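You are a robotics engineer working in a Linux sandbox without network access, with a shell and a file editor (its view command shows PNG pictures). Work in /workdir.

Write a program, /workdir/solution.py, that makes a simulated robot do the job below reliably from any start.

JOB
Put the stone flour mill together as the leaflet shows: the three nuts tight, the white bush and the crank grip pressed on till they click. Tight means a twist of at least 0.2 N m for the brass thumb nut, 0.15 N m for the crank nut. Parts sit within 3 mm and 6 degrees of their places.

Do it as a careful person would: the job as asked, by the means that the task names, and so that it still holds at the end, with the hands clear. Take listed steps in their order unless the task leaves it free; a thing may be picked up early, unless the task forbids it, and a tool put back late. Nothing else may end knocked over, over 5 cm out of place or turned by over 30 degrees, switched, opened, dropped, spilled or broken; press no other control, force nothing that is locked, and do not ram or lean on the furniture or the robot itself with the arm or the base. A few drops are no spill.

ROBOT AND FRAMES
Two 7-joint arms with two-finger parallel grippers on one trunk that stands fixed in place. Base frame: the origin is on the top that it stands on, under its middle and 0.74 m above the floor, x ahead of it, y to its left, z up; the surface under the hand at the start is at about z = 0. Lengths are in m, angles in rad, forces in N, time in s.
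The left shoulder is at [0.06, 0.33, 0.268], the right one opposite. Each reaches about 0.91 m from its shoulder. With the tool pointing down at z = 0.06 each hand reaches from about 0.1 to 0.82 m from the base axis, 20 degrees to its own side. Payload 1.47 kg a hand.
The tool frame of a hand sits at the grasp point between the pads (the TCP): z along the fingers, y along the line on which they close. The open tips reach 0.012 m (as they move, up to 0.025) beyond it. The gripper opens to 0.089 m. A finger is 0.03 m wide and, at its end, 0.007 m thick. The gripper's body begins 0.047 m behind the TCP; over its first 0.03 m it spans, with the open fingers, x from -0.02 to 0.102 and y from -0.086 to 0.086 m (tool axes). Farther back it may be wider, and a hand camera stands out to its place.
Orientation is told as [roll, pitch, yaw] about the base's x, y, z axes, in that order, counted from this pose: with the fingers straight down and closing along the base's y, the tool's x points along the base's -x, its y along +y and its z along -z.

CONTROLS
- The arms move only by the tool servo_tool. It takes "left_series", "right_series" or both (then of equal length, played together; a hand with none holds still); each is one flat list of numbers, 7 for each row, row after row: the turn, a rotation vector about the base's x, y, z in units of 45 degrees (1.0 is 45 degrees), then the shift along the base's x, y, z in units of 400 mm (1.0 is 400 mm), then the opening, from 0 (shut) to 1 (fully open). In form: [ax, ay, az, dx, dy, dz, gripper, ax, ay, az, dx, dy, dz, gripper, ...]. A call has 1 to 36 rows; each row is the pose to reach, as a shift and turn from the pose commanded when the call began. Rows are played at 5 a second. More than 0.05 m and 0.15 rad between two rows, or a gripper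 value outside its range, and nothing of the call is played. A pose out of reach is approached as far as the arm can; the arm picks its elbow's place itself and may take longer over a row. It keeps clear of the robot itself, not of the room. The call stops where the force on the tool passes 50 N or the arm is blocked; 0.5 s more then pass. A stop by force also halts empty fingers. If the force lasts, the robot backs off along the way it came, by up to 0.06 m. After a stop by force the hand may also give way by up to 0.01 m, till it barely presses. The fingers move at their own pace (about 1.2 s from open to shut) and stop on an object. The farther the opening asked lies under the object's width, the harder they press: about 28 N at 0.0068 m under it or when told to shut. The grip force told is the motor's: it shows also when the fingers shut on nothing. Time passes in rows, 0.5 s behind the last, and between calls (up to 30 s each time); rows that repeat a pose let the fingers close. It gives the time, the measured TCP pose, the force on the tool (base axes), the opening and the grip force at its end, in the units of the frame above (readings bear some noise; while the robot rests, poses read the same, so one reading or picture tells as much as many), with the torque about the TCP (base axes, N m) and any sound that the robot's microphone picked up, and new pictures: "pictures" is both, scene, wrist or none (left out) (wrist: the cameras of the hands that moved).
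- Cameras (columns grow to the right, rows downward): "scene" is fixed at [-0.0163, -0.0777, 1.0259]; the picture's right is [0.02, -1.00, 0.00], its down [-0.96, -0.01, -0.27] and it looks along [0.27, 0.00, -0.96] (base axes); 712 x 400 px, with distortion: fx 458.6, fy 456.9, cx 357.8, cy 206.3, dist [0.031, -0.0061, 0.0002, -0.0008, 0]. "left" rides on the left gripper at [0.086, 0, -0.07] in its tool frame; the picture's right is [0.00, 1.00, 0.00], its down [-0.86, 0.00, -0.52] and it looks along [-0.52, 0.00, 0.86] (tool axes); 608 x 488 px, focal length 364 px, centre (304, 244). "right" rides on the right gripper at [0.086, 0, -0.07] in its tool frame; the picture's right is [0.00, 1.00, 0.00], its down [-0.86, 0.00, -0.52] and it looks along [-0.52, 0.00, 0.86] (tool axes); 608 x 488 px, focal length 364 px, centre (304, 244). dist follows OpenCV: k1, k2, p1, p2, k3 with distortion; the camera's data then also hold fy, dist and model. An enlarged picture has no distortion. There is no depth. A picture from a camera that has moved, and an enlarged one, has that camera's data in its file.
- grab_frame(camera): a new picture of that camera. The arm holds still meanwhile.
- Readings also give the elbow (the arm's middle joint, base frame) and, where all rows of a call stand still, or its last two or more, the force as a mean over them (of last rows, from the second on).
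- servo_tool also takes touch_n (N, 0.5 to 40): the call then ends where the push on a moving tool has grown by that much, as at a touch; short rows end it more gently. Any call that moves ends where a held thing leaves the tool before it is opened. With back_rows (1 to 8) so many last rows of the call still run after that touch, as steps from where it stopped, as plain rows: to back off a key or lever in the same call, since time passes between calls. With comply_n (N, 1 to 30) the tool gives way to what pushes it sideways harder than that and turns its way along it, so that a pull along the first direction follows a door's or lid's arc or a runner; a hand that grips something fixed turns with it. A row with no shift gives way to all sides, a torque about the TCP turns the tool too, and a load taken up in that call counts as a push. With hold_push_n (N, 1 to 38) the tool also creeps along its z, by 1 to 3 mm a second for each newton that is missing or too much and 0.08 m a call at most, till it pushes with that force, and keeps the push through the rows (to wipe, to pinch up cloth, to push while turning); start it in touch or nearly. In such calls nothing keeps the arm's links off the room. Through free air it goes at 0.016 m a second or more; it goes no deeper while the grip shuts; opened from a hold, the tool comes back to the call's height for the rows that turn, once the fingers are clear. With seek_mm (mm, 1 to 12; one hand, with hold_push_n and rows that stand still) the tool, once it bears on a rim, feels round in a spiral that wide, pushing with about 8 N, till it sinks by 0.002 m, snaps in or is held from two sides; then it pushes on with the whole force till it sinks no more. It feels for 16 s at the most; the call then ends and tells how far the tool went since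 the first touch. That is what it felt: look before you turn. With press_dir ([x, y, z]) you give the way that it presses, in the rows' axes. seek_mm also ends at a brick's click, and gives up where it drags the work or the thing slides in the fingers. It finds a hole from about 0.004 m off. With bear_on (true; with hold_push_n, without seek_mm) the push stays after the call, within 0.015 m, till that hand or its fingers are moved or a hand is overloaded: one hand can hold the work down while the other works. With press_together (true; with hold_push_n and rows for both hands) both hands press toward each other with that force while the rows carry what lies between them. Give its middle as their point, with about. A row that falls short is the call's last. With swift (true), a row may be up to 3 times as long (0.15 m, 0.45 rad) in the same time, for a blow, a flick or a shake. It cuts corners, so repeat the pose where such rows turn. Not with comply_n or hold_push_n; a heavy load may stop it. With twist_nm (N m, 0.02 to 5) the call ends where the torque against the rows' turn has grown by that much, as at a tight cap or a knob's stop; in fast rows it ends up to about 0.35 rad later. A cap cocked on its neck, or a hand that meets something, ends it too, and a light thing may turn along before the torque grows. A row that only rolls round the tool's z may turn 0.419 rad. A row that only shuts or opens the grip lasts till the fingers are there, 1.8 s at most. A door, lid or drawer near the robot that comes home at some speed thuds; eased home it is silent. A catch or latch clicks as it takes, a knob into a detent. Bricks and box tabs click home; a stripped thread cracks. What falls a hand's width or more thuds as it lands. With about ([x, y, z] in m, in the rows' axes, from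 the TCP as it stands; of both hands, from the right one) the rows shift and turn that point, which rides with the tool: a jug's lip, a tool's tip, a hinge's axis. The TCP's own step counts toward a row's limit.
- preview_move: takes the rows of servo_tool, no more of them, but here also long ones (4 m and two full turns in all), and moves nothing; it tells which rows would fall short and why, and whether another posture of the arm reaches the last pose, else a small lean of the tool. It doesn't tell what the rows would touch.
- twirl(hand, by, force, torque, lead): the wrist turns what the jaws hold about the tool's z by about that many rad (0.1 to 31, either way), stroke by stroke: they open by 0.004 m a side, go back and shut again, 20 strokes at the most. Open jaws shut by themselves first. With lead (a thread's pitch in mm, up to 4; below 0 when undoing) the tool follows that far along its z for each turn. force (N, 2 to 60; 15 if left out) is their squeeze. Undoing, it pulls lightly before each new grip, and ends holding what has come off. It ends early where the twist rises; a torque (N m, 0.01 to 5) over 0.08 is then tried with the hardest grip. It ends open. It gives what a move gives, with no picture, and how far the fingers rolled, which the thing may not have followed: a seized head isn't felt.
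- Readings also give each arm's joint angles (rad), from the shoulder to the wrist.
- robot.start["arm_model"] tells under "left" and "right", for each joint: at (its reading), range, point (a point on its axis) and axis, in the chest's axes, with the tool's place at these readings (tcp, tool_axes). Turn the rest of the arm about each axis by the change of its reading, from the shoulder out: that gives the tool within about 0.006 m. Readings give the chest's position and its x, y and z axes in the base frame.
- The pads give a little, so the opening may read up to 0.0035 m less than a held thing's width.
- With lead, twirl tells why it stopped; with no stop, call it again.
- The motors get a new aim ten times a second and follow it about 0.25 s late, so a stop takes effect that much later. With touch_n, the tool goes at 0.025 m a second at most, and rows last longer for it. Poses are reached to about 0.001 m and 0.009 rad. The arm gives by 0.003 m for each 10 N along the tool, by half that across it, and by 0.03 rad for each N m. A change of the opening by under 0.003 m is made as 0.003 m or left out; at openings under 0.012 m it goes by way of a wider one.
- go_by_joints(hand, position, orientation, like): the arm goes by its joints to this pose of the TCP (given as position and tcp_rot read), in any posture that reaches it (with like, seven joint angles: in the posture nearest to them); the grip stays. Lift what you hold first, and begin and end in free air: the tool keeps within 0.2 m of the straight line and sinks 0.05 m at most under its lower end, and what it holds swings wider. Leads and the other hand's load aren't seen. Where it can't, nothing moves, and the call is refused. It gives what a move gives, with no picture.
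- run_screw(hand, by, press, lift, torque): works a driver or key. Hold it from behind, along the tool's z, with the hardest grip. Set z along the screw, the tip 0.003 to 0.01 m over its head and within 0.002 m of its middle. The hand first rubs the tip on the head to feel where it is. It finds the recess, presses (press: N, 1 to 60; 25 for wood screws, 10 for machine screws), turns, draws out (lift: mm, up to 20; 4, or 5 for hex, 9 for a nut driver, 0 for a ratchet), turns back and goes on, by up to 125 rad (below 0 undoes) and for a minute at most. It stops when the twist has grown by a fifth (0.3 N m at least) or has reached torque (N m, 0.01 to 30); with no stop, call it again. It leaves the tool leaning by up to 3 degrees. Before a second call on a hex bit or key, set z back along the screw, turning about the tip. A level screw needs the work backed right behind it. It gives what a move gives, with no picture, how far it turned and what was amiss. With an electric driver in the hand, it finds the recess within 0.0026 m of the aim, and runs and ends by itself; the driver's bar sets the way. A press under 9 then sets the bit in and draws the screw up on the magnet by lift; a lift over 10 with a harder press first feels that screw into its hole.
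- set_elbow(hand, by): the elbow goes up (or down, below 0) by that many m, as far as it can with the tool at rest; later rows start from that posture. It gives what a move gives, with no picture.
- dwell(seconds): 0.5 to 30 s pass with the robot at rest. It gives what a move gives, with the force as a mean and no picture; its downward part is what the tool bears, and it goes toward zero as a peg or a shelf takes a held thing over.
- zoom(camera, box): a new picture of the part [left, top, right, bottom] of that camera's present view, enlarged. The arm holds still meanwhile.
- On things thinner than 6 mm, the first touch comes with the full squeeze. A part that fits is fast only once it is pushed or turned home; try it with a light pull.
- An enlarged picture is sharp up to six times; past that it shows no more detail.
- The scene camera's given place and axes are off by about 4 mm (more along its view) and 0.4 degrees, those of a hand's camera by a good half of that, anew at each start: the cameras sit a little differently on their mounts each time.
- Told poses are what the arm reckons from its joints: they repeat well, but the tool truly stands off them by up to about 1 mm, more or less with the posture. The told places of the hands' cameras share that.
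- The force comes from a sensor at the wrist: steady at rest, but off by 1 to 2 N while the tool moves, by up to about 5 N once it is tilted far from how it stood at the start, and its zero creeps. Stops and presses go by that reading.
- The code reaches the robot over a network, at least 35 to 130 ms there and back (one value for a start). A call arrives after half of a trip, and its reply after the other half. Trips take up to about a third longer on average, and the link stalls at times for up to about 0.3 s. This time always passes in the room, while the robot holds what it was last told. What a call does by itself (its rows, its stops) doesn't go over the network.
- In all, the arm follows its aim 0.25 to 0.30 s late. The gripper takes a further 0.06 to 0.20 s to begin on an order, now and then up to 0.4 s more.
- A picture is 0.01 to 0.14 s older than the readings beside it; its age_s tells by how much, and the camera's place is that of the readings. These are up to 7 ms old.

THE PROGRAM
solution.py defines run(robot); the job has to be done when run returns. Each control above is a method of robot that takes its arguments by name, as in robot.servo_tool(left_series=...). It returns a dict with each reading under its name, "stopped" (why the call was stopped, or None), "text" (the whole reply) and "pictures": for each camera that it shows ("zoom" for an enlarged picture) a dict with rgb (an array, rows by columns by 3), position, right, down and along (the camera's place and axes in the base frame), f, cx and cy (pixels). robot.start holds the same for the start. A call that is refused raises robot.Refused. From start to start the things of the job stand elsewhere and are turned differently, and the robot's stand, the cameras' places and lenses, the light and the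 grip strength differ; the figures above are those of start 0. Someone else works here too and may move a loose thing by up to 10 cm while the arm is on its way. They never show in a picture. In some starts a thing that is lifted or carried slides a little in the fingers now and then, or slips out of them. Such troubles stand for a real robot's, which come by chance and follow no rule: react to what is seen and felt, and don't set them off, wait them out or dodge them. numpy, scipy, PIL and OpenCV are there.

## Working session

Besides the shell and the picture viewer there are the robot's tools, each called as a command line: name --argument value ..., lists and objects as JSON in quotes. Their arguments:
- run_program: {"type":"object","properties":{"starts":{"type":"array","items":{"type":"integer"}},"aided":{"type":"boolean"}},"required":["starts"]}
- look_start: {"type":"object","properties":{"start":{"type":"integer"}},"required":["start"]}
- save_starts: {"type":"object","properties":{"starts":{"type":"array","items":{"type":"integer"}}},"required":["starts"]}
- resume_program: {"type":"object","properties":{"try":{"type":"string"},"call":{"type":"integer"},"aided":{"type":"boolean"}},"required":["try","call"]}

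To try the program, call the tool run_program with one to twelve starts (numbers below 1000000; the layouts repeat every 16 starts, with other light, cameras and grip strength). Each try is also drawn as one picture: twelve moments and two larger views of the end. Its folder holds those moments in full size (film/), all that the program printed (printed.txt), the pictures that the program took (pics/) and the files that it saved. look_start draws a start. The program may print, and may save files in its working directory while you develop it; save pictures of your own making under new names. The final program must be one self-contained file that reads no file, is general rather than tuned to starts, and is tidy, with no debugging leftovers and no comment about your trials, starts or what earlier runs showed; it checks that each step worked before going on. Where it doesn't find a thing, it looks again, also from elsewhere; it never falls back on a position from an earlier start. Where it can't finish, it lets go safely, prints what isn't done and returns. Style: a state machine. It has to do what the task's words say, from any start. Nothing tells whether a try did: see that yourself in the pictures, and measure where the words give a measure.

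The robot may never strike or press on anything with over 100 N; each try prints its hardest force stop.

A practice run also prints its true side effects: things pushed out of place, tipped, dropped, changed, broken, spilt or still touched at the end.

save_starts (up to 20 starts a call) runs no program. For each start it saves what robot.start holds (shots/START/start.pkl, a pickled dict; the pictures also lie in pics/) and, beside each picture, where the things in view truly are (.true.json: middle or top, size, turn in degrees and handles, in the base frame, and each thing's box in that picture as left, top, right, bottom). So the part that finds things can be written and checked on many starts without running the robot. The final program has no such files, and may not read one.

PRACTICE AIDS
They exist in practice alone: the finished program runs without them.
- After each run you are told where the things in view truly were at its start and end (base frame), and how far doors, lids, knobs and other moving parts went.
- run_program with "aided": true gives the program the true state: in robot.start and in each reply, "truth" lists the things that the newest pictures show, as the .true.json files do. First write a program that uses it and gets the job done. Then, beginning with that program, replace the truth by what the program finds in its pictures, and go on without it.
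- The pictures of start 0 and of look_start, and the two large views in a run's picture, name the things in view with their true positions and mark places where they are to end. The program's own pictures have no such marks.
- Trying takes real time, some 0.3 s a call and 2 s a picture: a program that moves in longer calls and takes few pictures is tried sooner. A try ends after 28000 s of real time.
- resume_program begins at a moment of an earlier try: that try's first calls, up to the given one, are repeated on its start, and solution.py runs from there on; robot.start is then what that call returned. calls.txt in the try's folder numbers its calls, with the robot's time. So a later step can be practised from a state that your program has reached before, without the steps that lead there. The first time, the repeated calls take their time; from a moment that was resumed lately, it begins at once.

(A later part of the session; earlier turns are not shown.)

```bash
cd /workdir/work; cat src/g_plan.py
```

```text
# ---------------------------------------------------------------- planning

DRAWER_RUN = 0.042
HAUL = 0.05
STAND_OFF = 0.06
PITCHES = (0, 0.2, -0.2, 0.4, -0.4)


@dataclass
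class Errand:
    """One trip with one part. The grasp is the tool's pose in the part's frame; the rest is how the part
    will lie when it is put on the table."""
    thing: Thing
    arm: Arm
    hold: Hold
    grasp: Pose
    rest: Pose
    ease: float
    merit: float
    goal: Pose = None
    step: Step = None

    def to(self, goal, ease, step=None):
        wind = [self.arm.posture(pose @ self.grasp)[0][6] for pose in (self.thing.pose, goal)] if ease > 0 else (0, 0)
        return Errand(self.thing, self.arm, self.hold, self.grasp, self.rest, min(self.ease, ease),
                      self.merit + 0.3 * ease - 0.02 * abs(wind[1] - wind[0]), goal, step)

    @property
    def rank(self):
        return self.ease > 0, self.ease + self.merit

    @property
    def upright(self):
        return self.rest.lean < 0.1

    def laden(self):
        return np.vstack([hand_points(self.hold.opening), self.grasp.inverse(part_points(self.thing.kind))])


def best(errands):
    return max(errands, key=lambda errand: errand.rank, default=None)


def feasible(errand):
    return errand is not None and errand.ease > 0


def grasp_pose(spot, hold, heading, pitch=0.0):
    """The tool with its tips at a spot; when it is pitched, with their lower corner there."""
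    corner = np.sign(pitch) * np.array([10 * MM, 0.0, -0.5 * MM])
    return hand_pose(spot, heading, pitch) @ Pose(corner - (0.0, 0.0, tip_length(hold.width)))


def resting(kind, R):
    """A part in this attitude on the table, with its middle over the origin."""
    return Pose((*-(R @ kind.middle)[:2], -(part_points(kind) @ R[2]).min()), R)


def grasps(thing, any_way):
    """The ways to take a part: the hold, the grasp, its pitch, and how the part will then be put down."""
    kind, axis, hold = thing.kind, thing.pose.R[:, 2], thing.kind.holds[0]
    upright = resting(kind, np.eye(3))
    if axis[2] > 0.9:
        for hold in kind.holds if any_way else [hold]:
            for heading, pitch in itertools.product(hold.headings, PITCHES if any_way else (0,)):
                yield hold, grasp_pose(hold.spot, hold, heading, pitch), pitch, upright
    elif any_way and axis[2] > -0.7:
        x, y, z = thing.pose((*hold.spot[:2], max(hold.spot[2], 0.65 * kind.height)))
        heading = math.atan2(axis[1], axis[0])
        spot, lying = (x, y, max(z - 10 * MM, MM)), resting(kind, thing.pose.R)
        for turn, pitch in ((0, 0.9), (0, 1.05), (math.pi, -0.6)):
            yield hold, thing.pose.inverse @ grasp_pose(spot, hold, heading + turn, pitch), 0.0, upright
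        for turn, pitch in itertools.product((0, math.pi), PITCHES):
            yield hold, thing.pose.inverse @ grasp_pose(spot, hold, heading + turn, pitch), pitch, lying
    elif any_way:
        x, y, z = thing.pose((*hold.spot[:2], kind.height))
        for heading in hold.headings:
            tool = grasp_pose((x, y, z + MM), hold, thing.pose.yaw + heading, 0.9)
            on_side = turned(-math.pi / 2 * tool.R[:, 1]) @ thing.pose.R
            yield hold, thing.pose.inverse @ tool, 0.0, resting(kind, on_side)


def spins(pose, period):
    return [pose.spun(angle) for angle in np.arange(0, TURN - 0.01, period or TURN / 24)]


def sagging(seat):
    """A drawer that has been started into its opening and hangs there."""
    return seat @ Pose((0, 0, -2.6 * MM), turned((0.06, 0, 0)))


def track(start, goal):
    """The outlines of the base as it is dragged to a goal, and may turn on the way."""
    rim = along(level(BASE.solids[0].loops[0], 0), 0.01)[0]
    return np.vstack([pose.spun(slew * min(7 * apart(pose.p, start.p), 0.3))(rim)
                      for pose in line(start, goal, 0.012) for slew in (-1, 0, 1)])


class Planner:
    """Chooses hands, grasps and places so that every move is within reach and clear."""

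    def __init__(self, room):
        self.room = room
        self.site = None
        self.busy = None

    def spaces(self, without):
        return {arm: Space(self.room, arm, without) for arm in self.room.arms}

    def picks(self, thing, spaces, any_way):
        picks = []
        for hold, grasp, pitch, rest in grasps(thing, any_way):
            tool, points = thing.pose @ grasp, hand_points(hold.opening)
            if any_way and clearance(tool(points[points[:, 2] < -0.035]), thing.columns) < 2 * MM:
                continue
            for arm, space in spaces.items():
                ease = space.ease(tool, points)
                merit = 0.3 * ease - abs(pitch) - 0.2 * thing.kind.holds.index(hold) + 0.15 * (arm is self.busy)
                picks.append(Errand(thing, arm, hold, grasp, rest, ease, merit))
        return sorted(picks, key=lambda pick: pick.rank, reverse=True)

    @staticmethod
    def placing(space, pick, goal, step):
        """The ease of putting a part at its goal."""
        if step is None:
            return space.ease(goal @ pick.grasp, pick.laden)
        points = hand_points(pick.hold.opening)
        if step.kind is DRAWER:
            return min(space.ease(drawn_out(goal, 0.012) @ pick.grasp, points),
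                       space.ease(drawn_out(goal, DRAWER_RUN + 0.008) @ pick.grasp, pick.laden))
        return space.ease(goal.raised(0.01) @ pick.grasp, points, max(step.entry - step.at[2], 0.03) + 0.01)

    def direct(self, thing, goals, step, without=()):
        """The best single trip of a part to one of the goals."""
        spaces, known, errands = self.spaces((thing, *without)), {}, []
        picks = [pick for pick in self.picks(thing, spaces, step is None) if pick.ease > 0]
        for arm in self.room.arms:
            for pick, goal in itertools.product([pick for pick in picks if pick.arm is arm][:12], goals):
                tool = goal @ pick.grasp
                key = (arm, *np.round([*tool.p, *tool.R[:, 0]], 3))
                if key not in known:
                    known[key] = self.placing(spaces[arm], pick, goal, step)
                errands.append(pick.to(goal, known[key], step))
        return best(errands)

    def blocker(self, errand):
        """The loose part that is most in the way of an errand."""
        points = [(errand.thing.pose @ errand.grasp)(hand_points(errand.hold.opening))]
        if errand.goal:
            runs = (0.0, DRAWER_RUN + 0.008) if errand.step and errand.step.kind is DRAWER else (0.0,)
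            points += [(drawn_out(errand.goal, run) @ errand.grasp)(errand.laden) for run in runs]
        return min((thing for thing in self.room.movable if thing is not errand.thing),
                   key=lambda thing: min(clearance(some, thing.columns, 0.2) for some in points))

    def free_spots(self, thing):
        """Spots with room for a part and the fingers, off the base's and the drawer's way; nearest first."""
        site, floor = self.site or self.room.base.pose, self.room.floor
        front = 0.05 if self.room.done(LEAFLET[1]) else 0.15
        columns = [*self.room.fixed, *map(foot_of, self.room.arms),
                   column(*site((0, -front / 2, 0))[:2], 1, half=(0.085, 0.055 + front / 2), yaw=site.yaw),
                   *(column(*pose.p[:2], 1, 0.09) for pose in line(self.room.base.pose, site, 0.02) if self.site),
                   *(piece for other in self.room.things if other is not thing for piece in other.columns)]
        spare = gaps(floor, columns)[0].min(axis=1) - apart(thing.kind.low, thing.kind.high) / 2.5
        cost = sum(np.linalg.norm(floor - place * (1, 1, 0), axis=1) for place in (thing.middle, site.p))
        spots = []
        for i in np.argsort(cost - 4 * np.minimum(spare, 0.04)):
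            if spare[i] > 0.016 and all(apart(floor[i], spot) > 0.035 for spot in spots):
                spots.append(floor[i])
        return spots

    def put_away(self, picks, spaces, suits=lambda errand: True):
        """A trip to the nearest free spot that suits, with one of these grasps."""
        thing, narrow = picks[0].thing, []
        for spot in self.free_spots(thing)[:80]:
            errands = []
            for pick, turn in itertools.product(picks, np.arange(12) * TURN / 12):
                goal = flat(*spot, turn) @ pick.rest
                errands.append(pick.to(goal, self.placing(spaces[pick.arm], pick, goal, None)))
            errands.sort(key=lambda errand: errand.rank, reverse=True)
            for errand in filter(feasible, errands[:12 if Thing(thing.kind, picks[0].rest).period else 1]):
                if errand.ease < min(0.5, picks[-1].ease):
                    narrow.append(errand)
                elif suits(errand):
                    return errand
        return next(filter(suits, sorted(narrow, key=lambda errand: -errand.ease)[:20]), None)

    def aside(self, thing, suits=lambda errand: True, waiting=()):
        """Moves a part to a free spot, upright if that can be done; if it is hemmed in, its neighbour goes first."""
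        spaces = self.spaces((thing,))
        picks = [pick for pick in self.picks(thing, spaces, True) if pick.ease > 0]
        for upright in (True, False):
            few = [pick for arm in spaces
                   for pick in [pick for pick in picks if pick.arm is arm and pick.upright == upright][:2]]
            errand = few and self.put_away(sorted(few, key=lambda pick: -pick.ease), spaces, suits)
            if errand:
                return errand
        pick = best(self.picks(thing, self.spaces((thing, *self.room.movable)), True))
        if not picks and feasible(pick) and thing not in waiting:
            return self.aside(self.blocker(pick), waiting=(*waiting, thing))
        return None

    def toward(self, thing, goals, step):
        """The next trip that gets a part nearer to one of the goals."""
        errand = self.direct(thing, goals, step)
        if feasible(errand):
            return errand
        errand = self.direct(thing, goals, step, self.room.movable)
        if feasible(errand):
            return self.aside(self.blocker(errand))

        def suits(trip):
            moved = Thing(thing.kind, trip.goal)
            if trip.upright:
                then = self.direct(moved, goals, step, (thing, *self.room.movable))
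            else:
                then = best(pick for pick in self.picks(moved, self.spaces((thing,)), True) if pick.upright)
            return feasible(then) and then.ease > (0.2 if trip.upright else 0.5)

        return self.aside(thing, suits)

    def tow(self):
        """A drag of the base toward its site; what lies in its way goes first."""
        base, spaces = self.room.base, self.spaces(self.room.mill)
        way = self.site.p - base.pose.p
        goal = base.pose.shifted(unit(way) * min(np.linalg.norm(way), HAUL))
        for thing in self.room.movable:
            if clearance(track(base.pose, goal), thing.columns) < 6 * MM:
                return self.aside(thing)
        picks = [pick for pick in self.picks(base, spaces, True) if pick.ease > 0]
        for pick in picks:
            pick.merit += 0.5 * abs((goal @ pick.grasp).R[:, 1] @ unit(way))
        errand = best(pick.to(goal, spaces[pick.arm].ease(goal @ pick.grasp, hand_points(pick.hold.opening)))
                      for pick in picks)
        return errand if feasible(errand) else None

    def errand_for(self, step):
        room, base = self.room, self.room.base.pose
        if not room.done(LEAFLET[0]) and not self.workable(base, 0.4 if self.site else 0.1):
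            self.site = self.site and Pose(self.site.p, base.R)
            if not (self.site and self.workable(self.site, 0.5)):
                self.site = self.better_site()
            return self.site and self.tow()
        self.site = None
        lane = [column(*base((0, -0.11, 0))[:2], 1, half=(0.052, 0.065), yaw=base.yaw)]
        for thing in room.movable if step.kind is DRAWER else ():
            if clearance(thing.pose(part_points(thing.kind)), lane) < 0 and thing.kind is not DRAWER:
                return self.aside(thing)
        goals = spins(room.seat(step), step.period)
        if step.kind is CRANK:
            eases = [self.clamp(goal, CRANK.height, room.fitted(SHAFT))[0] for goal in goals]
            goals = [goal for goal, ease in zip(goals, eases) if ease >= min(0.8, max(eases))]
        things = sorted((thing for thing in room.loose if thing.kind is step.kind),
                        key=lambda thing: apart(thing.pose.p, goals[0].p))
        return next(filter(None, (self.toward(thing, goals, step) for thing in things)), None)

    def over(self, spot, hold, without, arms=None, other_tool=None):
        """The ease, arm and pose with which a hand best works at a spot from above, free to turn."""
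        choices = []
        for arm in arms or self.room.arms:
            space = Space(self.room, arm, without, other_tool)
            tool = arm.wound(grasp_pose(spot, hold, 0.0), 0.0)
            choices.append((space.ease(tool, swept_points(hold.opening)), arm, tool))
        return max(choices, key=lambda choice: choice[0] * (1.1 if choice[1] is self.busy else 1.0))

    def at_knob(self, drawer):
        """The ease, arm and grasp with which a hand best takes the drawer's knob and pushes it home."""
        points, choices = hand_points(DRAWER_KNOB.opening), []
        home = drawn_out(self.room.seat(LEAFLET[1]), 8 * MM - LEAFLET[1].proud)
        for (arm, space), heading in itertools.product(self.spaces((drawer,)).items(), DRAWER_KNOB.headings):
            grasp = grasp_pose(DRAWER_KNOB.spot, DRAWER_KNOB, heading)
            choices.append((min(space.ease(pose.raised(5 * MM) @ grasp, points) for pose in (drawer.pose, home)), arm, grasp))
        return max(choices, key=lambda choice: choice[0] * (1.1 if choice[1] is self.busy else 1.0))

    def clamp(self, crank, width, *without, nut=True):
        """The ease, arm and pose with which a level hand best closes over the crank's end and leaves room
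        for the other hand at the nut; and that hand's pose."""
        centre, points, choices = crank((*np.multiply(PIN, MM), width / 2)), hand_points(width + 0.018), []
        for arm in self.room.arms:
            space = Space(self.room, arm, without)
            for slant, side in itertools.product(np.radians(range(-90, 91, 15)), (UP, -UP)):
                way = -about_z(crank.yaw + slant)[:, 0]
                tool = Pose(centre, np.column_stack([cross(side, way), side, way])).advanced(0.011 - tip_length(width))
                ease = min(space.ease(tool, points, 0.0), space.ease(tool.advanced(-STAND_OFF), points))
                choices.append((ease - 0.05 * abs(slant), arm, tool, None))
        choices.sort(key=lambda choice: -choice[0])
        if nut:
            hold, few = CRANK_NUT.holds[0], choices[:4]
            spot = np.append(crank.p[:2], LEAFLET[-2].at[2]) + hold.spot
            partners = [self.over(spot, hold, without, [self.room.other(arm)], tool) for _, arm, tool, _ in few]
            choices = [(min(choice[0], ease), *choice[1:3], tool) for choice, (ease, _, tool) in zip(few, partners)]
        return max(choices, key=lambda choice: choice[0])

    def workable(self, site, least):
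        """Whether the steps that need the most room have this much ease, with the base at a site
        and loose parts gone."""
        trial = Room(self.room.arms)
        trial.clutter = self.room.fixed
        trial.things = [Thing(BASE, site), *(thing for thing in self.room.loose if thing not in self.room.movable)]
        planner = Planner(trial)
        spaces = planner.spaces(())

        def eases(step):
            thing, hold = Thing(step.kind, trial.seat(step, BASE)), step.kind.holds[0]
            if step.kind is NUT:
                return [planner.over(thing.pose(hold.spot), hold, ())[0]]
            if step.kind is DRAWER and planner.at_knob(Thing(DRAWER, sagging(thing.pose)))[0] <= least:
                return []
            if step.kind is CRANK:
                return (planner.clamp(goal, CRANK.height)[0] for goal in spins(thing.pose, SIXTH))
            return (self.placing(space, Errand(thing, arm, hold, grasp, Pose(), 1, 0), thing.pose, step)
                    for arm, space in spaces.items() for _, grasp, _, _ in grasps(thing, False))

        return all(any(ease > least for ease in eases(step))
                   for step in LEAFLET if step.kind in (DRAWER, BRIDGE, NUT, CRANK))

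    def better_site(self):
        """A workable site for the base, as near as may be to where it stands, with few parts in the way."""
        room, base, sites = self.room, self.room.base.pose, []
        fixed = [*room.fixed, *map(foot_of, room.arms)]
        room_now = min(clearance(track(base, base), fixed) - 2 * MM, 0.01)
        for far, bearing in itertools.product((0.03, 0.05, 0.075, 0.1, 0.14, 0.19, 0.25), np.arange(16) * TURN / 16):
            site = base.shifted(far * about_z(bearing)[:, 0])
            outlines = track(base, site)
            if site.p[0] > 0.15 and clearance(outlines, fixed) > room_now:
                in_way = sum(clearance(outlines, thing.columns) < 6 * MM for thing in room.loose)
                sites.append((0.3 * in_way + 10 * far, site))
        sites.sort(key=lambda pair: pair[0])
        return next((site for _, site in sites if self.workable(site, 0.7)), None)
```

```bash
cd /workdir/work; sed -n 1,290p src/h_job.py
```

```text
# ---------------------------------------------------------------- the state machine

SEEN = 0.33
PATIENCE = 12
STROKE = 4.8
ELBOW_OUT = 1.4
STATIONS = ((0.29, 0.66, 2), (0.30, 0.46, 3), (0.53, 0.48, 2), (0.56, 0.20, 2), (0.46, 0.05, 1), (0.30, 0.30, 1),
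            (0.26, 0.14, 2), (0.20, 0.06, 1))
UNKNOWN_TABLE = [column(0.1, 0, 0.15, half=(0.15, 1)), column(0.55, 0, CLUTTER_TOP, half=(0.3, 1)),
                 column(0.78, 0, 1, half=(0.1, 1))]


def hover_over(tool, thing):
    return tool.raised(max(0.03, thing.top + 0.055 - tool.p[2]))


class Job:
    """Each state is a method that does its work and returns the next state."""

    def __init__(self, robot):
        self.robot = robot
        self.arms = [Arm(robot, side) for side in SIDES]
        self.room = Room(self.arms)
        self.planner = Planner(self.room)
        self.step = self.errand = self.sought = self.first_sight = None
        self.setbacks, self.rounds, self.surveys = collections.Counter(), collections.Counter(), 0
        self.finished = False

    def run(self, state=State.SURVEY):
        while state:
            try:
                state = getattr(self, state.name.lower())()
            except (Trouble, self.robot.Refused) as trouble:
                self.note_setback(f"could not {state.value}: {trouble}")
                state = {State.RECOVER: State.LEAVE, State.LEAVE: None}.get(state, State.RECOVER)

    def note_setback(self, text, weight=1):
        print(f"{self.step.kind.name if self.step else 'mill'}: {text}")
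        self.setbacks[self.step] += weight

    @property
    def worn_out(self):
        return self.setbacks[self.step] + self.rounds[self.step] / 4 > PATIENCE

    # -- moving

    def travel(self, arm, goal):
        """Takes a hand and its load to a pose in free air."""
        if np.linalg.norm(goal.p - arm.aim.p) < 0.045 and goal.angle_to(arm.aim) < 0.3:
            there = arm.move(goal, 0.02)
        else:
            if abs(arm.joints[2]) > ELBOW_OUT:
                arm.move(arm.within_reach(Pose((*arm.aim.p[:2], 0.52), arm.aim.R)))
            points = hand_points(max(arm.width, arm.opening))
            if arm.load:
                points = np.vstack([points, arm.in_hand(part_points(arm.load.kind))])
            route = Space(self.room, arm, (arm.load,), self.room.other(arm).aim).route(goal, points)
            there = route and self.follow(arm, *route, goal)
        if not there:
            if not arm.reply["stopped"]:
                self.room.denied.append((arm, goal))
            raise Trouble(f"the {arm.side} hand did not get there")

    @staticmethod
    def follow(arm, rise, swings, goal):
        def reach(pose):
            return np.linalg.norm(pose.p - arm.aim.p) < 2 * MM or arm.move(pose)

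        return reach(rise) and all(itertools.starmap(arm.swing_to, swings)) and reach(goal)

    def park(self, arm):
        if apart(arm.tool.p, arm.parking.p) > 0.02:
            self.travel(arm, arm.parking)

    def take_over(self, arm):
        self.park(self.room.other(arm))
        self.planner.busy = arm

    def descend(self, arm, tool, opening):
        """Comes down to a pose with the jaws at an opening, ready to stop at a touch."""
        arm.opening, arm.retreat = opening, arm.aim
        legs = [(tool.raised(0.02), 0.02), (tool, 5 * MM)]
        arm.play([arm.aim] + path(arm.aim, legs), touch_n=8)
        if np.linalg.norm(arm.tool.p - tool.p) > 2.5 * MM:
            if self.setbacks[self.step]:
                self.room.denied.append((arm, tool))
            raise Trouble("something is in the fingers' way")

    @staticmethod
    def let_go(arm, thing, opening):
        """Opens the jaws and rises to where the camera has the part in view."""
        arm.load, arm.retreat, arm.opening = None, None, opening
        arm.play([arm.aim] + path(arm.aim, [(arm.aim.raised(0.01), 0.01), (hover_over(arm.aim, thing), 0.025)]))

    # -- looking

    def measure(self, thing, guess, view, search):
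        """Fits a part that rests on something to a close picture."""
        turns = np.radians(((-8, -4, 0, 4, 8) if search > 5 * MM else (-3, 0, 3)) if thing.period else (0,))
        freedom = Freedom((search, search, 0), (5 * MM, 5 * MM, 0, 0, 0, 0.1 if thing.period else 0),
                          [(0, 0, turn) for turn in turns])
        return fit_model(thing.kind.solids, guess, [view], freedom, self.room.bodies(thing))

    def sight(self, arm, thing, search, turns=(0.0,)):
        """Looks at a part, which may be turned by any of these angles; notes where it is,
        and tells whether it was there."""
        view, fits = arm.close_view(thing.corners, search + 2 * MM), []
        for turn in turns:
            fit = self.measure(thing, thing.pose.spun(turn, thing.middle), view, search)
            fits.append((fit.share * (0.96 if turn else 1.0), fit))
        fit = max(fits, key=lambda pair: pair[0])[1]
        if fit.share < SEEN or fit.count < 25:
            return False
        if thing.kind is BASE:
            self.room.move_mill(fit.pose)
        else:
            thing.pose = fit.pose
        return True

    @staticmethod
    def measure_load(arm, view, guess, search=0.0):
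        """Fits the held part, free to have slid and swung between the pads; the pose is in the tool's frame."""
        kind = arm.load.kind
        turns = [(0, turn, 0) for turn in (np.linspace(-0.3, 0.3, 7) if search else (0,))]
        freedom = Freedom((search, 0, search), (3 * MM, 0.5 * MM, 3 * MM, 0.003, 0.1, 0.05 if kind.period else 0),
                          turns, arm.tool.R)
        fit = fit_model(kind.solids, arm.tool @ guess, [view], freedom)
        return Fit(arm.tool.inverse @ fit.pose, fit.share, fit.count)

    def mind_load(self, arm):
        """Sees whether the held part still sits as it was taken, and notes it if it has slid."""
        if arm.width < self.errand.hold.width - 3 * MM:
            raise Trouble("it is no longer held")
        first, kind = self.first_sight, arm.load.kind
        view = arm.close_view(arm.load.corners, 8 * MM)
        fit = self.measure_load(arm, view, first.pose)
        if fit.share < 0.85 * first.share:
            wide = self.measure_load(arm, view, first.pose, 8 * MM)
            fit = wide if wide.share > 1.15 * fit.share else fit
        if fit.share < 0.15:
            raise Trouble("it can't be made out in the fingers")
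        if np.linalg.norm(fit.pose(kind.middle) - first.pose(kind.middle)) > MM or fit.pose.angle_to(first.pose) > 0.04:
            arm.in_hand = fit.pose @ first.pose.inverse @ arm.in_hand
            arm.load.pose, self.first_sight = arm.tool @ arm.in_hand, fit

    def lookout(self, arm, above, mate):
        """The pose next to this one from which the held part hides least of its mate."""
        space, choices = Space(self.room, arm), []
        for back, side in itertools.product((0, 0.015, 0.03, 0.045), (0, -0.025, 0.025)):
            tool = above.shifted(above.R @ (-back, side, 0))
            bodies = [(arm.load.kind.solids, tool @ arm.in_hand), *self.room.bodies(mate)]
            if space.comfort(tool) > 0 or back == side == 0:
                count = len(contour(mate.kind.solids, mate.pose, arm.view_of(arm.lens, tool), 3 * MM, bodies)[0])
                choices.append(((count + 20) * (1 - 5 * math.hypot(back, side)), tool))
        return max(choices, key=lambda choice: choice[0])[1]

    def goal(self, mate):
        """The errand's goal on the mill as that has last been seen."""
        seat, period = self.room.seat(self.step, mate), self.step.period
        turn = wrap(self.errand.goal.yaw - seat.yaw)
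        return seat.spun(turn - wrap(turn, period) if period else turn)

    def photograph(self, arm):
        """Shots from all over one side of the table, from other places each time."""
        self.take_over(arm)
        back, aside = 0.02 * (self.surveys % 3), 0.04 * (self.surveys % 2)
        stations = [hand_pose((x - back * (x > 0.4), arm.sign * (y + aside), 0.33 + 0.1 * bool(arm.load)),
                              arm.sign * quarters * TURN / 4, 0.35) for x, y, quarters in STATIONS]
        pictures = []
        for station in stations if apart(arm.aim.p, arm.parking.p) < 0.1 else stations[::-1]:
            if Space(self.room, arm).ease(station, hand_points(OPEN), 0.0) > 0:
                self.travel(arm, station)
                if not arm.load and arm.opening < OPEN:
                    arm.set_opening(OPEN)
                pictures.append((arm.picture(), arm.tool, np.vstack([each.spine for each in self.arms])))
        return arm.shots(pictures)

    # -- the states

    def survey(self):
        room, sought = self.room, self.sought
        room.clutter = UNKNOWN_TABLE
        order = sorted(self.arms, key=lambda arm: arm is not self.planner.busy)
        albums = [self.photograph(arm) for arm in order]
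        shots, held = albums[0] + albums[1], [arm.load for arm in self.arms]
        for thing in room.loose:
            if thing is sought or (thing not in held and sum(shot.sees_through(thing) for shot in shots) > 1):
                room.things.remove(thing)
        if sought and sought.kind is BASE:
            self.find_mill(shots)
        found = find_parts(room.missing, room.things, room, shots, 1.0)
        if not self.surveys:
            for arm, album, tilt in zip(order, albums, camera_tilts(albums, found)):
                arm.mount = arm.mount @ tilt
                for shot in album:
                    shot.view.pose = shot.view.pose @ tilt
        room.add(found, shots)
        room.add(find_parts(room.missing, room.things, room, shots, 0.7), shots)
        map_room(room, shots)
        self.sought, self.surveys = None, self.surveys + 1
        if room.missing:
            self.note_setback("not found: " + ", ".join(kind.name for kind in room.missing), 3)
            room.upset = True
            return State.LEAVE if self.worn_out else State.SURVEY
        return State.ALIGN if any(held) else State.CHOOSE

    def find_mill(self, shots):
        room = self.room
        for base in find_parts([BASE], room.loose, room, shots, 0.7):
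            room.move_mill(lettered_way(base, shots))

    def search(self):
        self.note_setback(f"the {self.sought.kind.name} is not where it was")
        self.room.doubts.append(Thing(self.sought.kind, self.sought.pose))
        return State.RECOVER if self.worn_out else State.SURVEY

    def choose(self):
        for self.step in LEAFLET:
            thing = self.room.done(self.step)
            if thing and (thing.fast or not self.step.fasten):
                continue
            self.rounds[self.step] += 1
            if self.worn_out:
                return State.LEAVE
            if thing:
                return self.step.fasten
            self.errand = self.planner.errand_for(self.step)
            if not self.errand:
                self.note_setback("found no way to bring it", 3)
                return State.SURVEY
            return State.LOCATE
        self.step = None
        return State.LEAVE if self.worn_out else State.FINISH

    def locate(self):
        errand = self.errand
        arm, thing, before = errand.arm, errand.thing, errand.thing.pose
        self.take_over(arm)
        if arm.opening > errand.hold.opening + 5 * MM:
            arm.set_opening(errand.hold.opening)
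        self.travel(arm, hover_over(thing.pose @ errand.grasp, thing))
        alike = {SIXTH: (-SIXTH / 3, SIXTH / 3), TURN: () if thing.kind is BASE else (math.pi,)}.get(thing.period, ())
        if not self.sight(arm, thing, 12 * MM, (0.0, *alike)):
            self.sought = thing
            return State.SEARCH
        moved = apart(before(thing.kind.middle), thing.middle) > 5 * MM or before.angle_to(thing.pose) > 0.1
        return State.CHOOSE if moved else State.GRASP

    def grasp(self):
        errand = self.errand
        arm, thing, hold = errand.arm, errand.thing, errand.hold
        self.descend(arm, thing.pose @ errand.grasp, hold.opening)
        arm.shut_on(hold.width)
        if thing.kind is BASE:
            return State.DRAG
        view = arm.close_view(thing.corners, 8 * MM)
        fit = self.measure(thing, thing.pose, view, 2 * MM)
        arm.load, arm.in_hand = thing, arm.tool.inverse @ (fit.pose if fit.share > SEEN else thing.pose)
        self.first_sight = self.measure_load(arm, view, arm.in_hand)
        if not arm.move(arm.aim.raised(0.035), 0.012):
            raise Trouble("it did not come along")
        arm.retreat = None
        return State.ALIGN if errand.step else State.SET_DOWN

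    def set_down(self):
        errand = self.errand
        arm, thing, goal = errand.arm, errand.thing, errand.goal
        self.travel(arm, goal.raised(0.03) @ arm.in_hand.inverse)
        if not self.worn_out:
            self.mind_load(arm)
        legs = [(goal.raised(0.01), 5 * MM), (goal.raised(-0.006), 1.2 * MM)]
        arm.play(path(arm.aim, [(pose @ arm.in_hand.inverse, step) for pose, step in legs]), touch_n=5)
        thing.pose = goal
        self.let_go(arm, thing, errand.hold.opening)
        if self.sight(arm, thing, 6 * MM) or self.worn_out:
            return State.CHOOSE
        self.sought = thing
        return State.SEARCH

    def drag(self):
        arm, base, before = self.errand.arm, self.room.base, self.errand.arm.tool.p
        arm.haul(self.errand.goal.p - base.pose.p)
        base.pose = base.pose.shifted((arm.tool.p - before) * (1, 1, 0))
        self.let_go(arm, base, self.errand.hold.opening)
        if self.sight(arm, base, 8 * MM, (0.0, -0.33, 0.33)):
            return State.CHOOSE
        self.sought = base
        return State.SEARCH
```

```bash
cd /workdir/work; sed -n 290,560p src/h_job.py; cat src/z_run.py; cat devlog.py
```

```text
        return State.SEARCH

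    def align(self):
        room, step, arm = self.room, self.step, self.errand.arm
        goal = self.goal(step.over)
        above = goal.raised(self.over_mill - goal.p[2]) @ arm.in_hand.inverse
        self.travel(arm, self.lookout(arm, above, room.fitted(step.over)))
        self.mind_load(arm)
        if not self.sight(arm, room.base, 8 * MM):
            self.sought = room.base
            return State.SEARCH
        for mate in dict.fromkeys((step.onto, step.over)):
            if mate not in (BASE, RUNNER):
                self.sight(arm, room.fitted(mate), 4 * MM)
        return State.SLIDE if step.kind is DRAWER else State.INSERT

    @property
    def over_mill(self):
        """The height at which the held part passes over all of the mill."""
        return max(thing.top for thing in self.room.mill) + 0.012

    def insert(self):
        step, arm = self.step, self.errand.arm
        start, end = self.goal(step.over), self.goal(step.onto)
        gentle = step.push < 8

        def tool(pose, height):
            return pose.raised(height - pose.p[2]) @ arm.in_hand.inverse

        def short():
            return arm.load.pose.p[2] - end.p[2]

        rest = end.p[2]
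        legs = [(tool(start, self.over_mill), 0.02), (tool(start, step.entry + 3 * MM), 5 * MM)]
        if step.entry > rest + 0.01:
            legs += [(tool(start, step.entry - 4 * MM), MM), (tool(end, rest + 5 * MM), 5 * MM)]
        last = (tool(end, rest + (0.5 * MM if step.kind is GRIP else -4 * MM)), MM)
        arm.play(path(arm.aim, [*legs, last]), touch_n=step.push)
        if short() > 1.8 * MM and not gentle and self.setbacks[step]:
            arm.play([arm.aim] * 3, hold_push_n=9, seek_mm=3)
            arm.move(arm.aim.raised(-max(short(), 0) - 4 * MM), 2 * MM, touch_n=step.push)
        if short() <= 1.8 * MM:
            return State.CHECK
        self.note_setback(f"it stuck {short() / MM:.0f} mm over its seat")
        arm.move(arm.aim.raised(self.over_mill - arm.load.pose.p[2]), 0.01)
        return State.ALIGN if self.setbacks[step] % 3 else State.RECOVER

    def slide(self):
        arm, drawer, end = self.errand.arm, self.errand.thing, self.goal(BASE)
        start = drawn_out(end, DRAWER_RUN + 0.008).raised(0.008)
        self.travel(arm, start @ arm.in_hand.inverse)
        self.mind_load(arm)
        marks = ((DRAWER_RUN, 5 * MM), (DRAWER_RUN - 0.016, MM), (0.0, 3 * MM))
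        legs = [(drawn_out(end, out).raised(0.6 * MM) @ arm.in_hand.inverse, step) for out, step in marks]
        arm.play(path(arm.aim, legs), touch_n=self.step.push)
        short = (end.p - drawer.pose.p) @ end.R[:, 1]
        if short > 3 * MM:
            self.note_setback(f"it stuck {short / MM:.0f} mm before its place")
            arm.move(arm.aim.shifted((start.p - drawer.pose.p) * (1, 1, 0)), 0.01)
            return State.ALIGN if self.setbacks[self.step] % 3 else State.RECOVER
        drawer.pose, drawer.step = sagging(end), self.step
        self.let_go(arm, drawer, self.errand.hold.opening)
        return State.CHOOSE

    def shut(self):
        step, drawer = self.step, self.room.done(self.step)
        ease, arm, grasp = self.planner.at_knob(drawer)
        if ease <= 0:
            raise Trouble("no hand gets at its knob")
        self.take_over(arm)
        arm.set_opening(DRAWER_KNOB.opening)
        self.travel(arm, hover_over(drawer.pose @ grasp, drawer))
        if not self.sight(arm, drawer, 6 * MM):
            raise Trouble("it is not where it was")
        self.descend(arm, drawer.pose @ grasp, DRAWER_KNOB.opening)
        arm.shut_on(DRAWER_KNOB.width)
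        home = drawn_out(self.room.seat(step), -step.proud)
        marks = (((home.p - drawer.pose.p) @ home.R[:, 1], MM), (4 * MM, 3 * MM), (-4 * MM, MM))
        legs = [(drawn_out(home, out).raised(0.7 * MM) @ grasp, length) for out, length in marks]
        arm.play(path(arm.aim, legs), touch_n=step.push)
        drawer.pose = drawn_out(home, max((home.p - (arm.tool @ grasp.inverse).p) @ home.R[:, 1], 0))
        self.let_go(arm, drawer, DRAWER_KNOB.opening)
        if not (self.sight(arm, drawer, 4 * MM) and self.sight(arm, self.room.base, 4 * MM)):
            raise Trouble("it can't be made out")
        gap = apart(drawer.pose.p, self.room.base.pose(step.at))
        if gap > 2 * MM:
            raise Trouble(f"it stands {gap / MM:.0f} mm off its place")
        drawer.fast = True
        print("drawer: shut")
        return State.CHOOSE

    def check(self):
        room, step, errand = self.room, self.step, self.errand
        arm, thing = errand.arm, errand.thing
        thing.pose = self.goal(step.onto)
        self.let_go(arm, thing, errand.hold.opening)
        seen = self.sight(arm, thing, 5 * MM)
        if seen and apart(thing.pose.p, room.seat(step).p) > 2.5 * MM:
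            self.sight(arm, room.base, 8 * MM)
        if seen and apart(thing.pose.p, room.seat(step).p) < 3.5 * MM:
            thing.step = step
            print(f"{step.kind.name}: in place")
            return State.CHOOSE
        self.note_setback("it does not sit in its place")
        self.sought = None if seen else thing
        return State.CHOOSE if seen else State.SEARCH

    def come_over(self, arm, thing, tool):
        """Takes a hand over a round part on the mill, and returns its working pose as set right by close looks."""
        before = thing.pose.p
        self.travel(arm, hover_over(tool, thing))
        if not self.sight(arm, self.room.base, 8 * MM):
            raise Trouble("the mill is not where it was")
        self.sight_twice(arm, thing)
        return tool.shifted(thing.pose.p - before)

    def sight_twice(self, arm, thing):
        """Finds the place and the height of a part under the hand by looking at it from opposite sides."""
        across, targets = [], []
        for wind in sorted((-TURN / 4, TURN / 4), key=lambda wind: abs(wind + arm.sign * arm.joints[6])):
            arm.wind_to(wind)
            fit = self.measure(thing, thing.pose, arm.close_view(thing.corners, 8 * MM), 6 * MM)
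            if fit.share < SEEN:
                raise Trouble(f"the {thing.kind.name} is not where it was")
            middle = fit.pose(thing.kind.middle)
            ray = unit(middle - arm.tool(arm.mount.p))
            across.append(np.eye(3) - np.outer(ray, ray))
            targets.append(across[-1] @ middle)
        thing.pose = thing.pose.shifted(np.linalg.solve(sum(across), sum(targets)) - thing.middle)

    def clamp_crank(self, width, nut):
        """Closes a level hand over and under the crank's end; returns that arm and the other hand's pose."""
        crank = self.room.fitted(CRANK)
        own = [thing for thing in self.room.mill if thing.kind in (CRANK, GRIP, CRANK_NUT)]
        ease, arm, tool, partner = self.planner.clamp(crank.pose, width, *own, nut=nut)
        if ease <= 0:
            raise Trouble("no hand gets at the crank")
        self.take_over(arm)
        arm.set_opening(width + 0.018)
        self.travel(arm, tool.advanced(-STAND_OFF))
        arm.retreat = arm.aim
        if not arm.move(tool, 5 * MM, touch_n=8):
            raise Trouble("something is in the fingers' way")
        arm.shut_on(width)
        return arm, partner

    @staticmethod
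    def run_down(arm, nut):
        """Spins a nut down in long strokes, slowly on its last turn, till it resists."""
        fall = THREAD * STROKE / TURN
        for _ in range(12):
            nut.pose, arm.opening = nut.pose.raised(-fall), nut.kind.holds[0].width + 8 * MM
            arm.wind_to(-STROKE / 2)
            arm.opening = 0.0
            arm.play([arm.aim, arm.aim.raised(-fall)])
            if not arm.roll(STROKE, 0.4 if nut.pose.p[2] > nut.step.at[2] + THREAD else 0.18, twist_nm=0.12):
                break
        arm.opening = nut.kind.holds[0].width + 8 * MM
        arm.wind_to(0.0)

    def tighten(self):
        step, nut, holder = self.step, self.room.done(self.step), None
        hold = nut.kind.holds[0]
        if nut.kind is CRANK_NUT:
            holder, tool = self.clamp_crank(CRANK.height, True)
            arm = self.room.other(holder)
            tool = grasp_pose(nut.pose(hold.spot), hold, tool.yaw)
        else:
            _, arm, tool = self.planner.over(nut.pose(hold.spot), hold, (nut,))
            self.take_over(arm)
        tool = self.come_over(arm, nut, tool)
        self.descend(arm, Pose(tool.p, arm.aim.R), hold.opening)
        self.run_down(arm, nut)
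        tight = any(arm.twirl(2, step.twist + 0.1) for _ in range(4))
        nut.pose = nut.pose.raised(step.at[2] - nut.pose.p[2])
        self.let_go(arm, nut, hold.opening)
        if holder:
            holder.back_off()
        self.sight_twice(arm, nut)
        if not tight or nut.pose.p[2] > step.at[2] + step.proud / 2:
            raise Trouble("it did not come down tight")
        nut.fast = True
        print(f"{nut.kind.name}: tight")
        return State.CHOOSE

    def press(self):
        bush, astride = self.room.done(self.step), Hold(18, 0)
        _, arm, tool = self.planner.over(bush.pose((0, 0, BUSH.height)), astride, self.room.mill)
        self.take_over(arm)
        tool = Pose(self.come_over(arm, bush, tool).p, arm.aim.R)
        self.descend(arm, tool.raised(5 * MM), astride.width)
        arm.move(tool.raised(-4 * MM), MM, touch_n=2)
        bush.fast = arm.lean(30)
        arm.back_off()
        if not bush.fast:
            raise Trouble("it did not click")
        bush.pose = bush.pose.raised(self.step.at[2] - bush.pose.p[2])
        print("bush: clicked home")
        return State.CHOOSE

    def squeeze(self):
        grip = self.room.done(self.step)
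        width = grip.top - self.room.fitted(CRANK).pose.p[2]
        clicks = {arm: arm.clicks for arm in self.arms}
        arm, _ = self.clamp_crank(width, False)
        grip.fast = arm.clicks > clicks[arm]
        arm.back_off()
        if not grip.fast:
            raise Trouble("it did not click")
        print("crank grip: clicked home")
        return State.CHOOSE

    def finish(self):
        room = self.room
        nut, crank, hold = room.fitted(CRANK_NUT), room.fitted(CRANK), CRANK_NUT.holds[0]
        _, arm, tool = self.planner.over(nut.pose(hold.spot), hold, [nut, crank, room.fitted(GRIP)])
        self.take_over(arm)
        tool = self.come_over(arm, nut, tool)
        self.sight(arm, crank, 6 * MM)
        turn = wrap(crank.pose.yaw - room.base.pose.yaw)
        if abs(turn) < math.radians(1.5):
            self.finished = True
            return State.LEAVE
        arm.wind_to(-turn / 2)
        self.descend(arm, Pose(tool.p, arm.aim.R), hold.opening)
        arm.shut_on(hold.width)
        start, past = arm.tool.yaw, math.copysign(0.1, turn) if abs(turn) > 0.2 else 0.0
        angles = [*np.linspace(0, turn + past, 3 + int(abs(turn) / 0.1)), turn]
        arm.play([arm.aim.spun(-angle) for angle in angles], twist_nm=0.1)
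        for thing in (crank, room.fitted(GRIP)):
            thing.pose = thing.pose.spun(wrap(arm.tool.yaw - start), nut.pose.p)
        self.let_go(arm, nut, hold.opening)
        self.setbacks[None] += 3
        return State.CHOOSE

    def recover(self):
        reply = self.robot.dwell(seconds=0.5)
        for arm in self.arms:
            arm.note(reply)
            arm.arrived(arm.aim)
        for arm in sorted(self.arms, key=lambda arm: arm.tool.R[2, 2]):
            if arm.load and arm.width > self.errand.hold.width - 3 * MM:
                pick = Errand(arm.load, arm, self.errand.hold, arm.in_hand.inverse, self.errand.rest, 1.0, 0.0)
                self.errand = self.planner.put_away([pick], self.planner.spaces((arm.load,)))
                if not self.errand:
                    raise Trouble("there is no free spot")
                return State.SET_DOWN
            if arm.load:
                self.sought, arm.load, self.room.upset = arm.load, None, True
            if arm.retreat:
                arm.back_off()
        return State.SEARCH if self.sought and not self.worn_out else State.CHOOSE

    def leave(self):
        for arm in self.arms:
            self.park(arm)
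        for step in LEAFLET:
            thing = self.room.done(step)
            if not thing:
                print(f"not done: the {step.kind.name} is not fitted")
            elif step.fasten and not thing.fast:
                print(f"not done: the {step.kind.name} is not made fast")
        return None


def run(robot):
    Job(robot).run()
# ---- development harness: overlays, call counting, checkpoints
import os, glob, pickle, time, sys
np.set_printoptions(precision=2, suppress=True, linewidth=200)
os.makedirs('fits', exist_ok=True); os.makedirs('states', exist_ok=True)
_T0, _LIMIT, _SURVEYS = time.time(), 5400, 4
import builtins
_log = open('log.txt', 'a')
def print(*a, **k):
    builtins.print(*a, file=_log, flush=True)
    if isinstance(a[0], str) and a[0].startswith(('not done', 'DEV')) and not _dev.get('told'):
        _dev['told'] = True; builtins.print(*a)
_dev = dict(n=0, calls=0, t=0.0, key=None)
def snap(view, tag, solids=None, pose=None, bodies=(), guess=None):
    im = view.rgb[:, :, ::-1].copy()
    if solids is not None:
        step = max(0.7e-3, 4 * view.grain(pose.p))
        for u, v in contour(solids, pose, view, step, bodies)[1]:
            im[int(round(v)), int(round(u))] = im[int(round(v)), int(round(u)) - 1] = (0, 0, 255)
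    _dev['n'] += 1
    name = '%03d_%s' % (_dev['n'], tag.replace(' ', '_'))
    cv2.putText(im, name, (4, 18), 0, 0.6, (0, 255, 255), 2)
    cv2.imwrite('fits/%s.jpg' % name, im, [cv2.IMWRITE_JPEG_QUALITY, 93])
_fit_model = fit_model
def fit_model(solids, pose, views, freedom, bodies=(), pivot=None):
    fit = _fit_model(solids, pose, views, freedom, bodies, pivot)
    kinds = [k for k in globals().values() if isinstance(k, Kind) and any(s in k.solids for s in solids)]
    if kinds and _dev.get('snaps', True):
        snap(views[0], kinds[0].name, solids, fit.pose, bodies)
        m = kinds[0].middle
        print('    fit %03d %-12s d %s turn %s share %.2f n %d' % (_dev['n'], kinds[0].name, (fit.pose(m) - pose(m)) @ freedom.axes / MM, np.degrees(turn_of(fit.pose.R @ pose.R.T) @ freedom.axes).round(1), fit.share, fit.count))
    return fit
class Counted:
    def __init__(self, robot):
        self._robot, self.start, self.Refused = robot, robot.start, robot.Refused
    def __getattr__(self, name):
        def call(**kw):
            _dev['calls'] += 1
            try:
                reply = getattr(self._robot, name)(**kw)
            except self.Refused as e:
                _dev['calls'] -= 1
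                print('REFUSED', name, {k: np.array(v) for k, v in kw.items() if 'series' not in k}, _dev.get(kw.get('hand')), str(e)[:300]); raise
            odd = {k: v for k, v in reply.items() if k not in ('text', 'pictures', 'stopped', 't', 'head pan, tilt', 'chest position', 'chest axes') and 'joints allow' not in k and 'times; it has' not in k and 'mean force' not in k and 'touch' not in k and 'as much as was asked' not in str(v)
                   and k.split('_', 1)[-1] not in ('position', 'tcp_rot', 'wrist_force', 'moment', 'gripper_width', 'gripper_force', 'joint angles', 'elbow')}
            if odd and name not in ('zoom', 'preview_move', 'grab_frame'): print('    !! call', _dev['calls'], name, str(odd)[:330])
            if 't' in reply and 'left_position' in reply:
                _dev['t'], _dev['key'] = reply['t'], _key(reply)
                for s in SIDES: _dev[s] = np.array(reply[s + '_joint angles'])
            return reply
        return call
def _key(reply):
    return '%.2f_%.3f' % (reply['t'], sum(reply['left_joint angles']) + 2 * sum(reply['right_joint angles']))
class _Saver(pickle.Pickler):
    def persistent_id(self, obj):
        if isinstance(obj, Counted): return 'robot'
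        if isinstance(obj, Step) and obj in LEAFLET: return 'step:%d' % LEAFLET.index(obj)
        if isinstance(obj, Kind) or (isinstance(obj, type) and obj.__module__ == Pose.__module__):
            for name, value in globals().items():
                if value is obj: return 'global:' + name
class _Loader(pickle.Unpickler):
    def persistent_load(self, key):
        if key == 'robot': return self.robot
        return LEAFLET[int(key[5:])] if key.startswith('step:') else globals()[key[7:]]
def checkpoint(job, tag=''):
    if _dev['key']:
        with open('states/%s.pkl' % _dev['key'], 'wb') as f: _Saver(f).dump((job, _dev['calls'], _dev['n']))
        print('[call %d t %.0f] %s' % (_dev['calls'], _dev['t'], tag))
def restored(robot):
    if robot.start.get('t', 0) > 0:
        paths = sorted(glob.glob('/workdir/runs/*_%s/states/*.pkl' % os.getcwd().split('_')[-1]), reverse=True)
        here = np.array(_key(robot.start).split('_'), float)
        path = min(paths, key=lambda p: round(np.abs(np.array(os.path.basename(p)[:-4].split('_'), float) - here) @ (1, 20), 1))
        print('here', here)
        with open(path, 'rb') as f:
            loader = _Loader(f); loader.robot = robot
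            job, _dev['calls'], _dev['n'] = loader.load()
        print('restored', path)
        return job

def _trace(name):
    method = getattr(Job, name)
    def traced(self):
        if name in ('choose',): checkpoint(self)
        t0 = time.process_time(); _dev['snaps'] = name != 'survey'
        print('%s  [call %d t %.0f real %.0f]' % (name.upper(), _dev['calls'], _dev['t'], time.time() - _T0), flush=True)
        if time.time() - _T0 > _LIMIT or (name == 'survey' and self.surveys >= _SURVEYS): print('DEV STOP'); return None
        try:
            nxt = method(self)
        finally:
            dt = time.process_time() - t0
            if dt > 1.5: print('    cpu %.1f' % dt)
        e = self.errand
        if name == 'survey':
            for t in self.room.loose + [t for t in self.room.things if t.kind is BASE]: print('    thing %-12s' % t.kind.name, t.middle / MM, 'yaw %.0f lean %.2f' % (math.degrees(t.pose.yaw), t.pose.lean))
        if name == 'choose' and nxt is State.LOCATE:
            tool = e.thing.pose @ e.grasp
            print('  errand', e.thing.kind.name, e.arm.side, 'from', e.thing.middle / MM, 'to', 'SEAT' if e.step else e.goal.p / MM, 'ease %.2f' % e.ease, 'w %.1f' % (e.hold.width / MM),
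                  'lean %.2f' % (math.pi - tool.lean), 'q7 %.1f %.1f' % (e.arm.posture(tool)[0][6], e.arm.posture(e.goal @ e.grasp)[0][6]))
        if name == 'grasp' and e.arm.load: print('    width %.1f' % (e.arm.width / MM), 'F', e.arm.force, 'grip', e.arm.reply[e.arm.side + '_gripper_force'], 'off', (e.arm.in_hand.p - e.grasp.inverse.p) / MM)
        if name == 'shut': print('    at', (self.room.base.pose.inverse @ self.room.fitted(DRAWER).pose).p / MM)
        if name == 'drag': print('    base', self.room.base.pose.p / MM, '%.1f' % math.degrees(self.room.base.pose.yaw))
        if name in ('insert', 'slide') and e.arm.load: print('    at', (self.room.base.pose.inverse @ e.arm.load.pose).p / MM, 'seat', self.step.at / MM, 'F', e.arm.force)
        return nxt
    setattr(Job, name, traced)
for _s in State:
    if hasattr(Job, _s.name.lower()): _trace(_s.name.lower())
_twirl, _servo, _clamp = Arm.twirl, Arm.servo, Job.clamp_crank
def _traced_twirl(self, *a):
    r = _twirl(self, *a); print('    twirl z %.1f q7 %.2f' % (self.tool.p[2] / MM, self.joints[6]), 'F', self.force, self.reply['stopped']); return r
def _traced_servo(self, rows, **o):
    _servo(self, rows, **o)
    if o.get('touch_n') and sys._getframe(2).f_code.co_name in ('slide', 'shut') or sys._getframe(1).f_code.co_name == 'haul': print('    --', (self.tool.p - rows[-1].p) / MM, 'F', self.force, self.reply['stopped'])
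    if sys._getframe(1).f_code.co_name == 'lean': print('    lean', self.tool.p / MM, 'F', self.force)
    elif self.reply['stopped'] is None and (np.linalg.norm(self.tool.p - rows[-1].p) > 6 * MM or self.tool.angle_to(rows[-1]) > 0.04): print('    !! short', self.side, (self.tool.p - rows[-1].p) / MM, rows[-1].p, 'angle %.2f' % self.tool.angle_to(rows[-1]), self.joints)
def _traced_clamp(self, *a):
    r = _clamp(self, *a); arm = r[0]
    print('    clamp', arm.side, 'w %.1f' % (arm.width / MM), 'F', arm.force, 'grip', arm.reply[arm.side + '_gripper_force'], 'joints', arm.joints)
    snap(arm.view_of(arm.picture()), 'clamp'); return r
Arm.twirl, Arm.servo, Job.clamp_crank = _traced_twirl, _traced_servo, _traced_clamp
_roll, _twice = Arm.roll, Job.sight_twice
def _traced_roll(self, angle, *a, **o):
    t0 = time.time(); r = _roll(self, angle, *a, **o)
    if o: print('    roll %.1f' % angle, r, 'z %.1f w %.1f q7 %.2f' % (self.tool.p[2] / MM, self.width / MM, self.joints[6]), 'F', self.force, 'M', np.array(self.reply[self.side + '_moment']), 't %.0f real %.0f' % (_dev['t'], time.time() - t0), self.reply['stopped'], flush=True)
    return r
def _traced_twice(self, arm, thing):
    p = thing.pose.p; _twice(self, arm, thing); print('    twice', (thing.pose.p - p) / MM, 'z %.1f' % (thing.pose.p[2] / MM))
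Arm.roll, Job.sight_twice = _traced_roll, _traced_twice
def run(robot):
    robot = Counted(robot)
    job = restored(robot)
    job.run(State.CHOOSE) if job else Job(robot).run()
```

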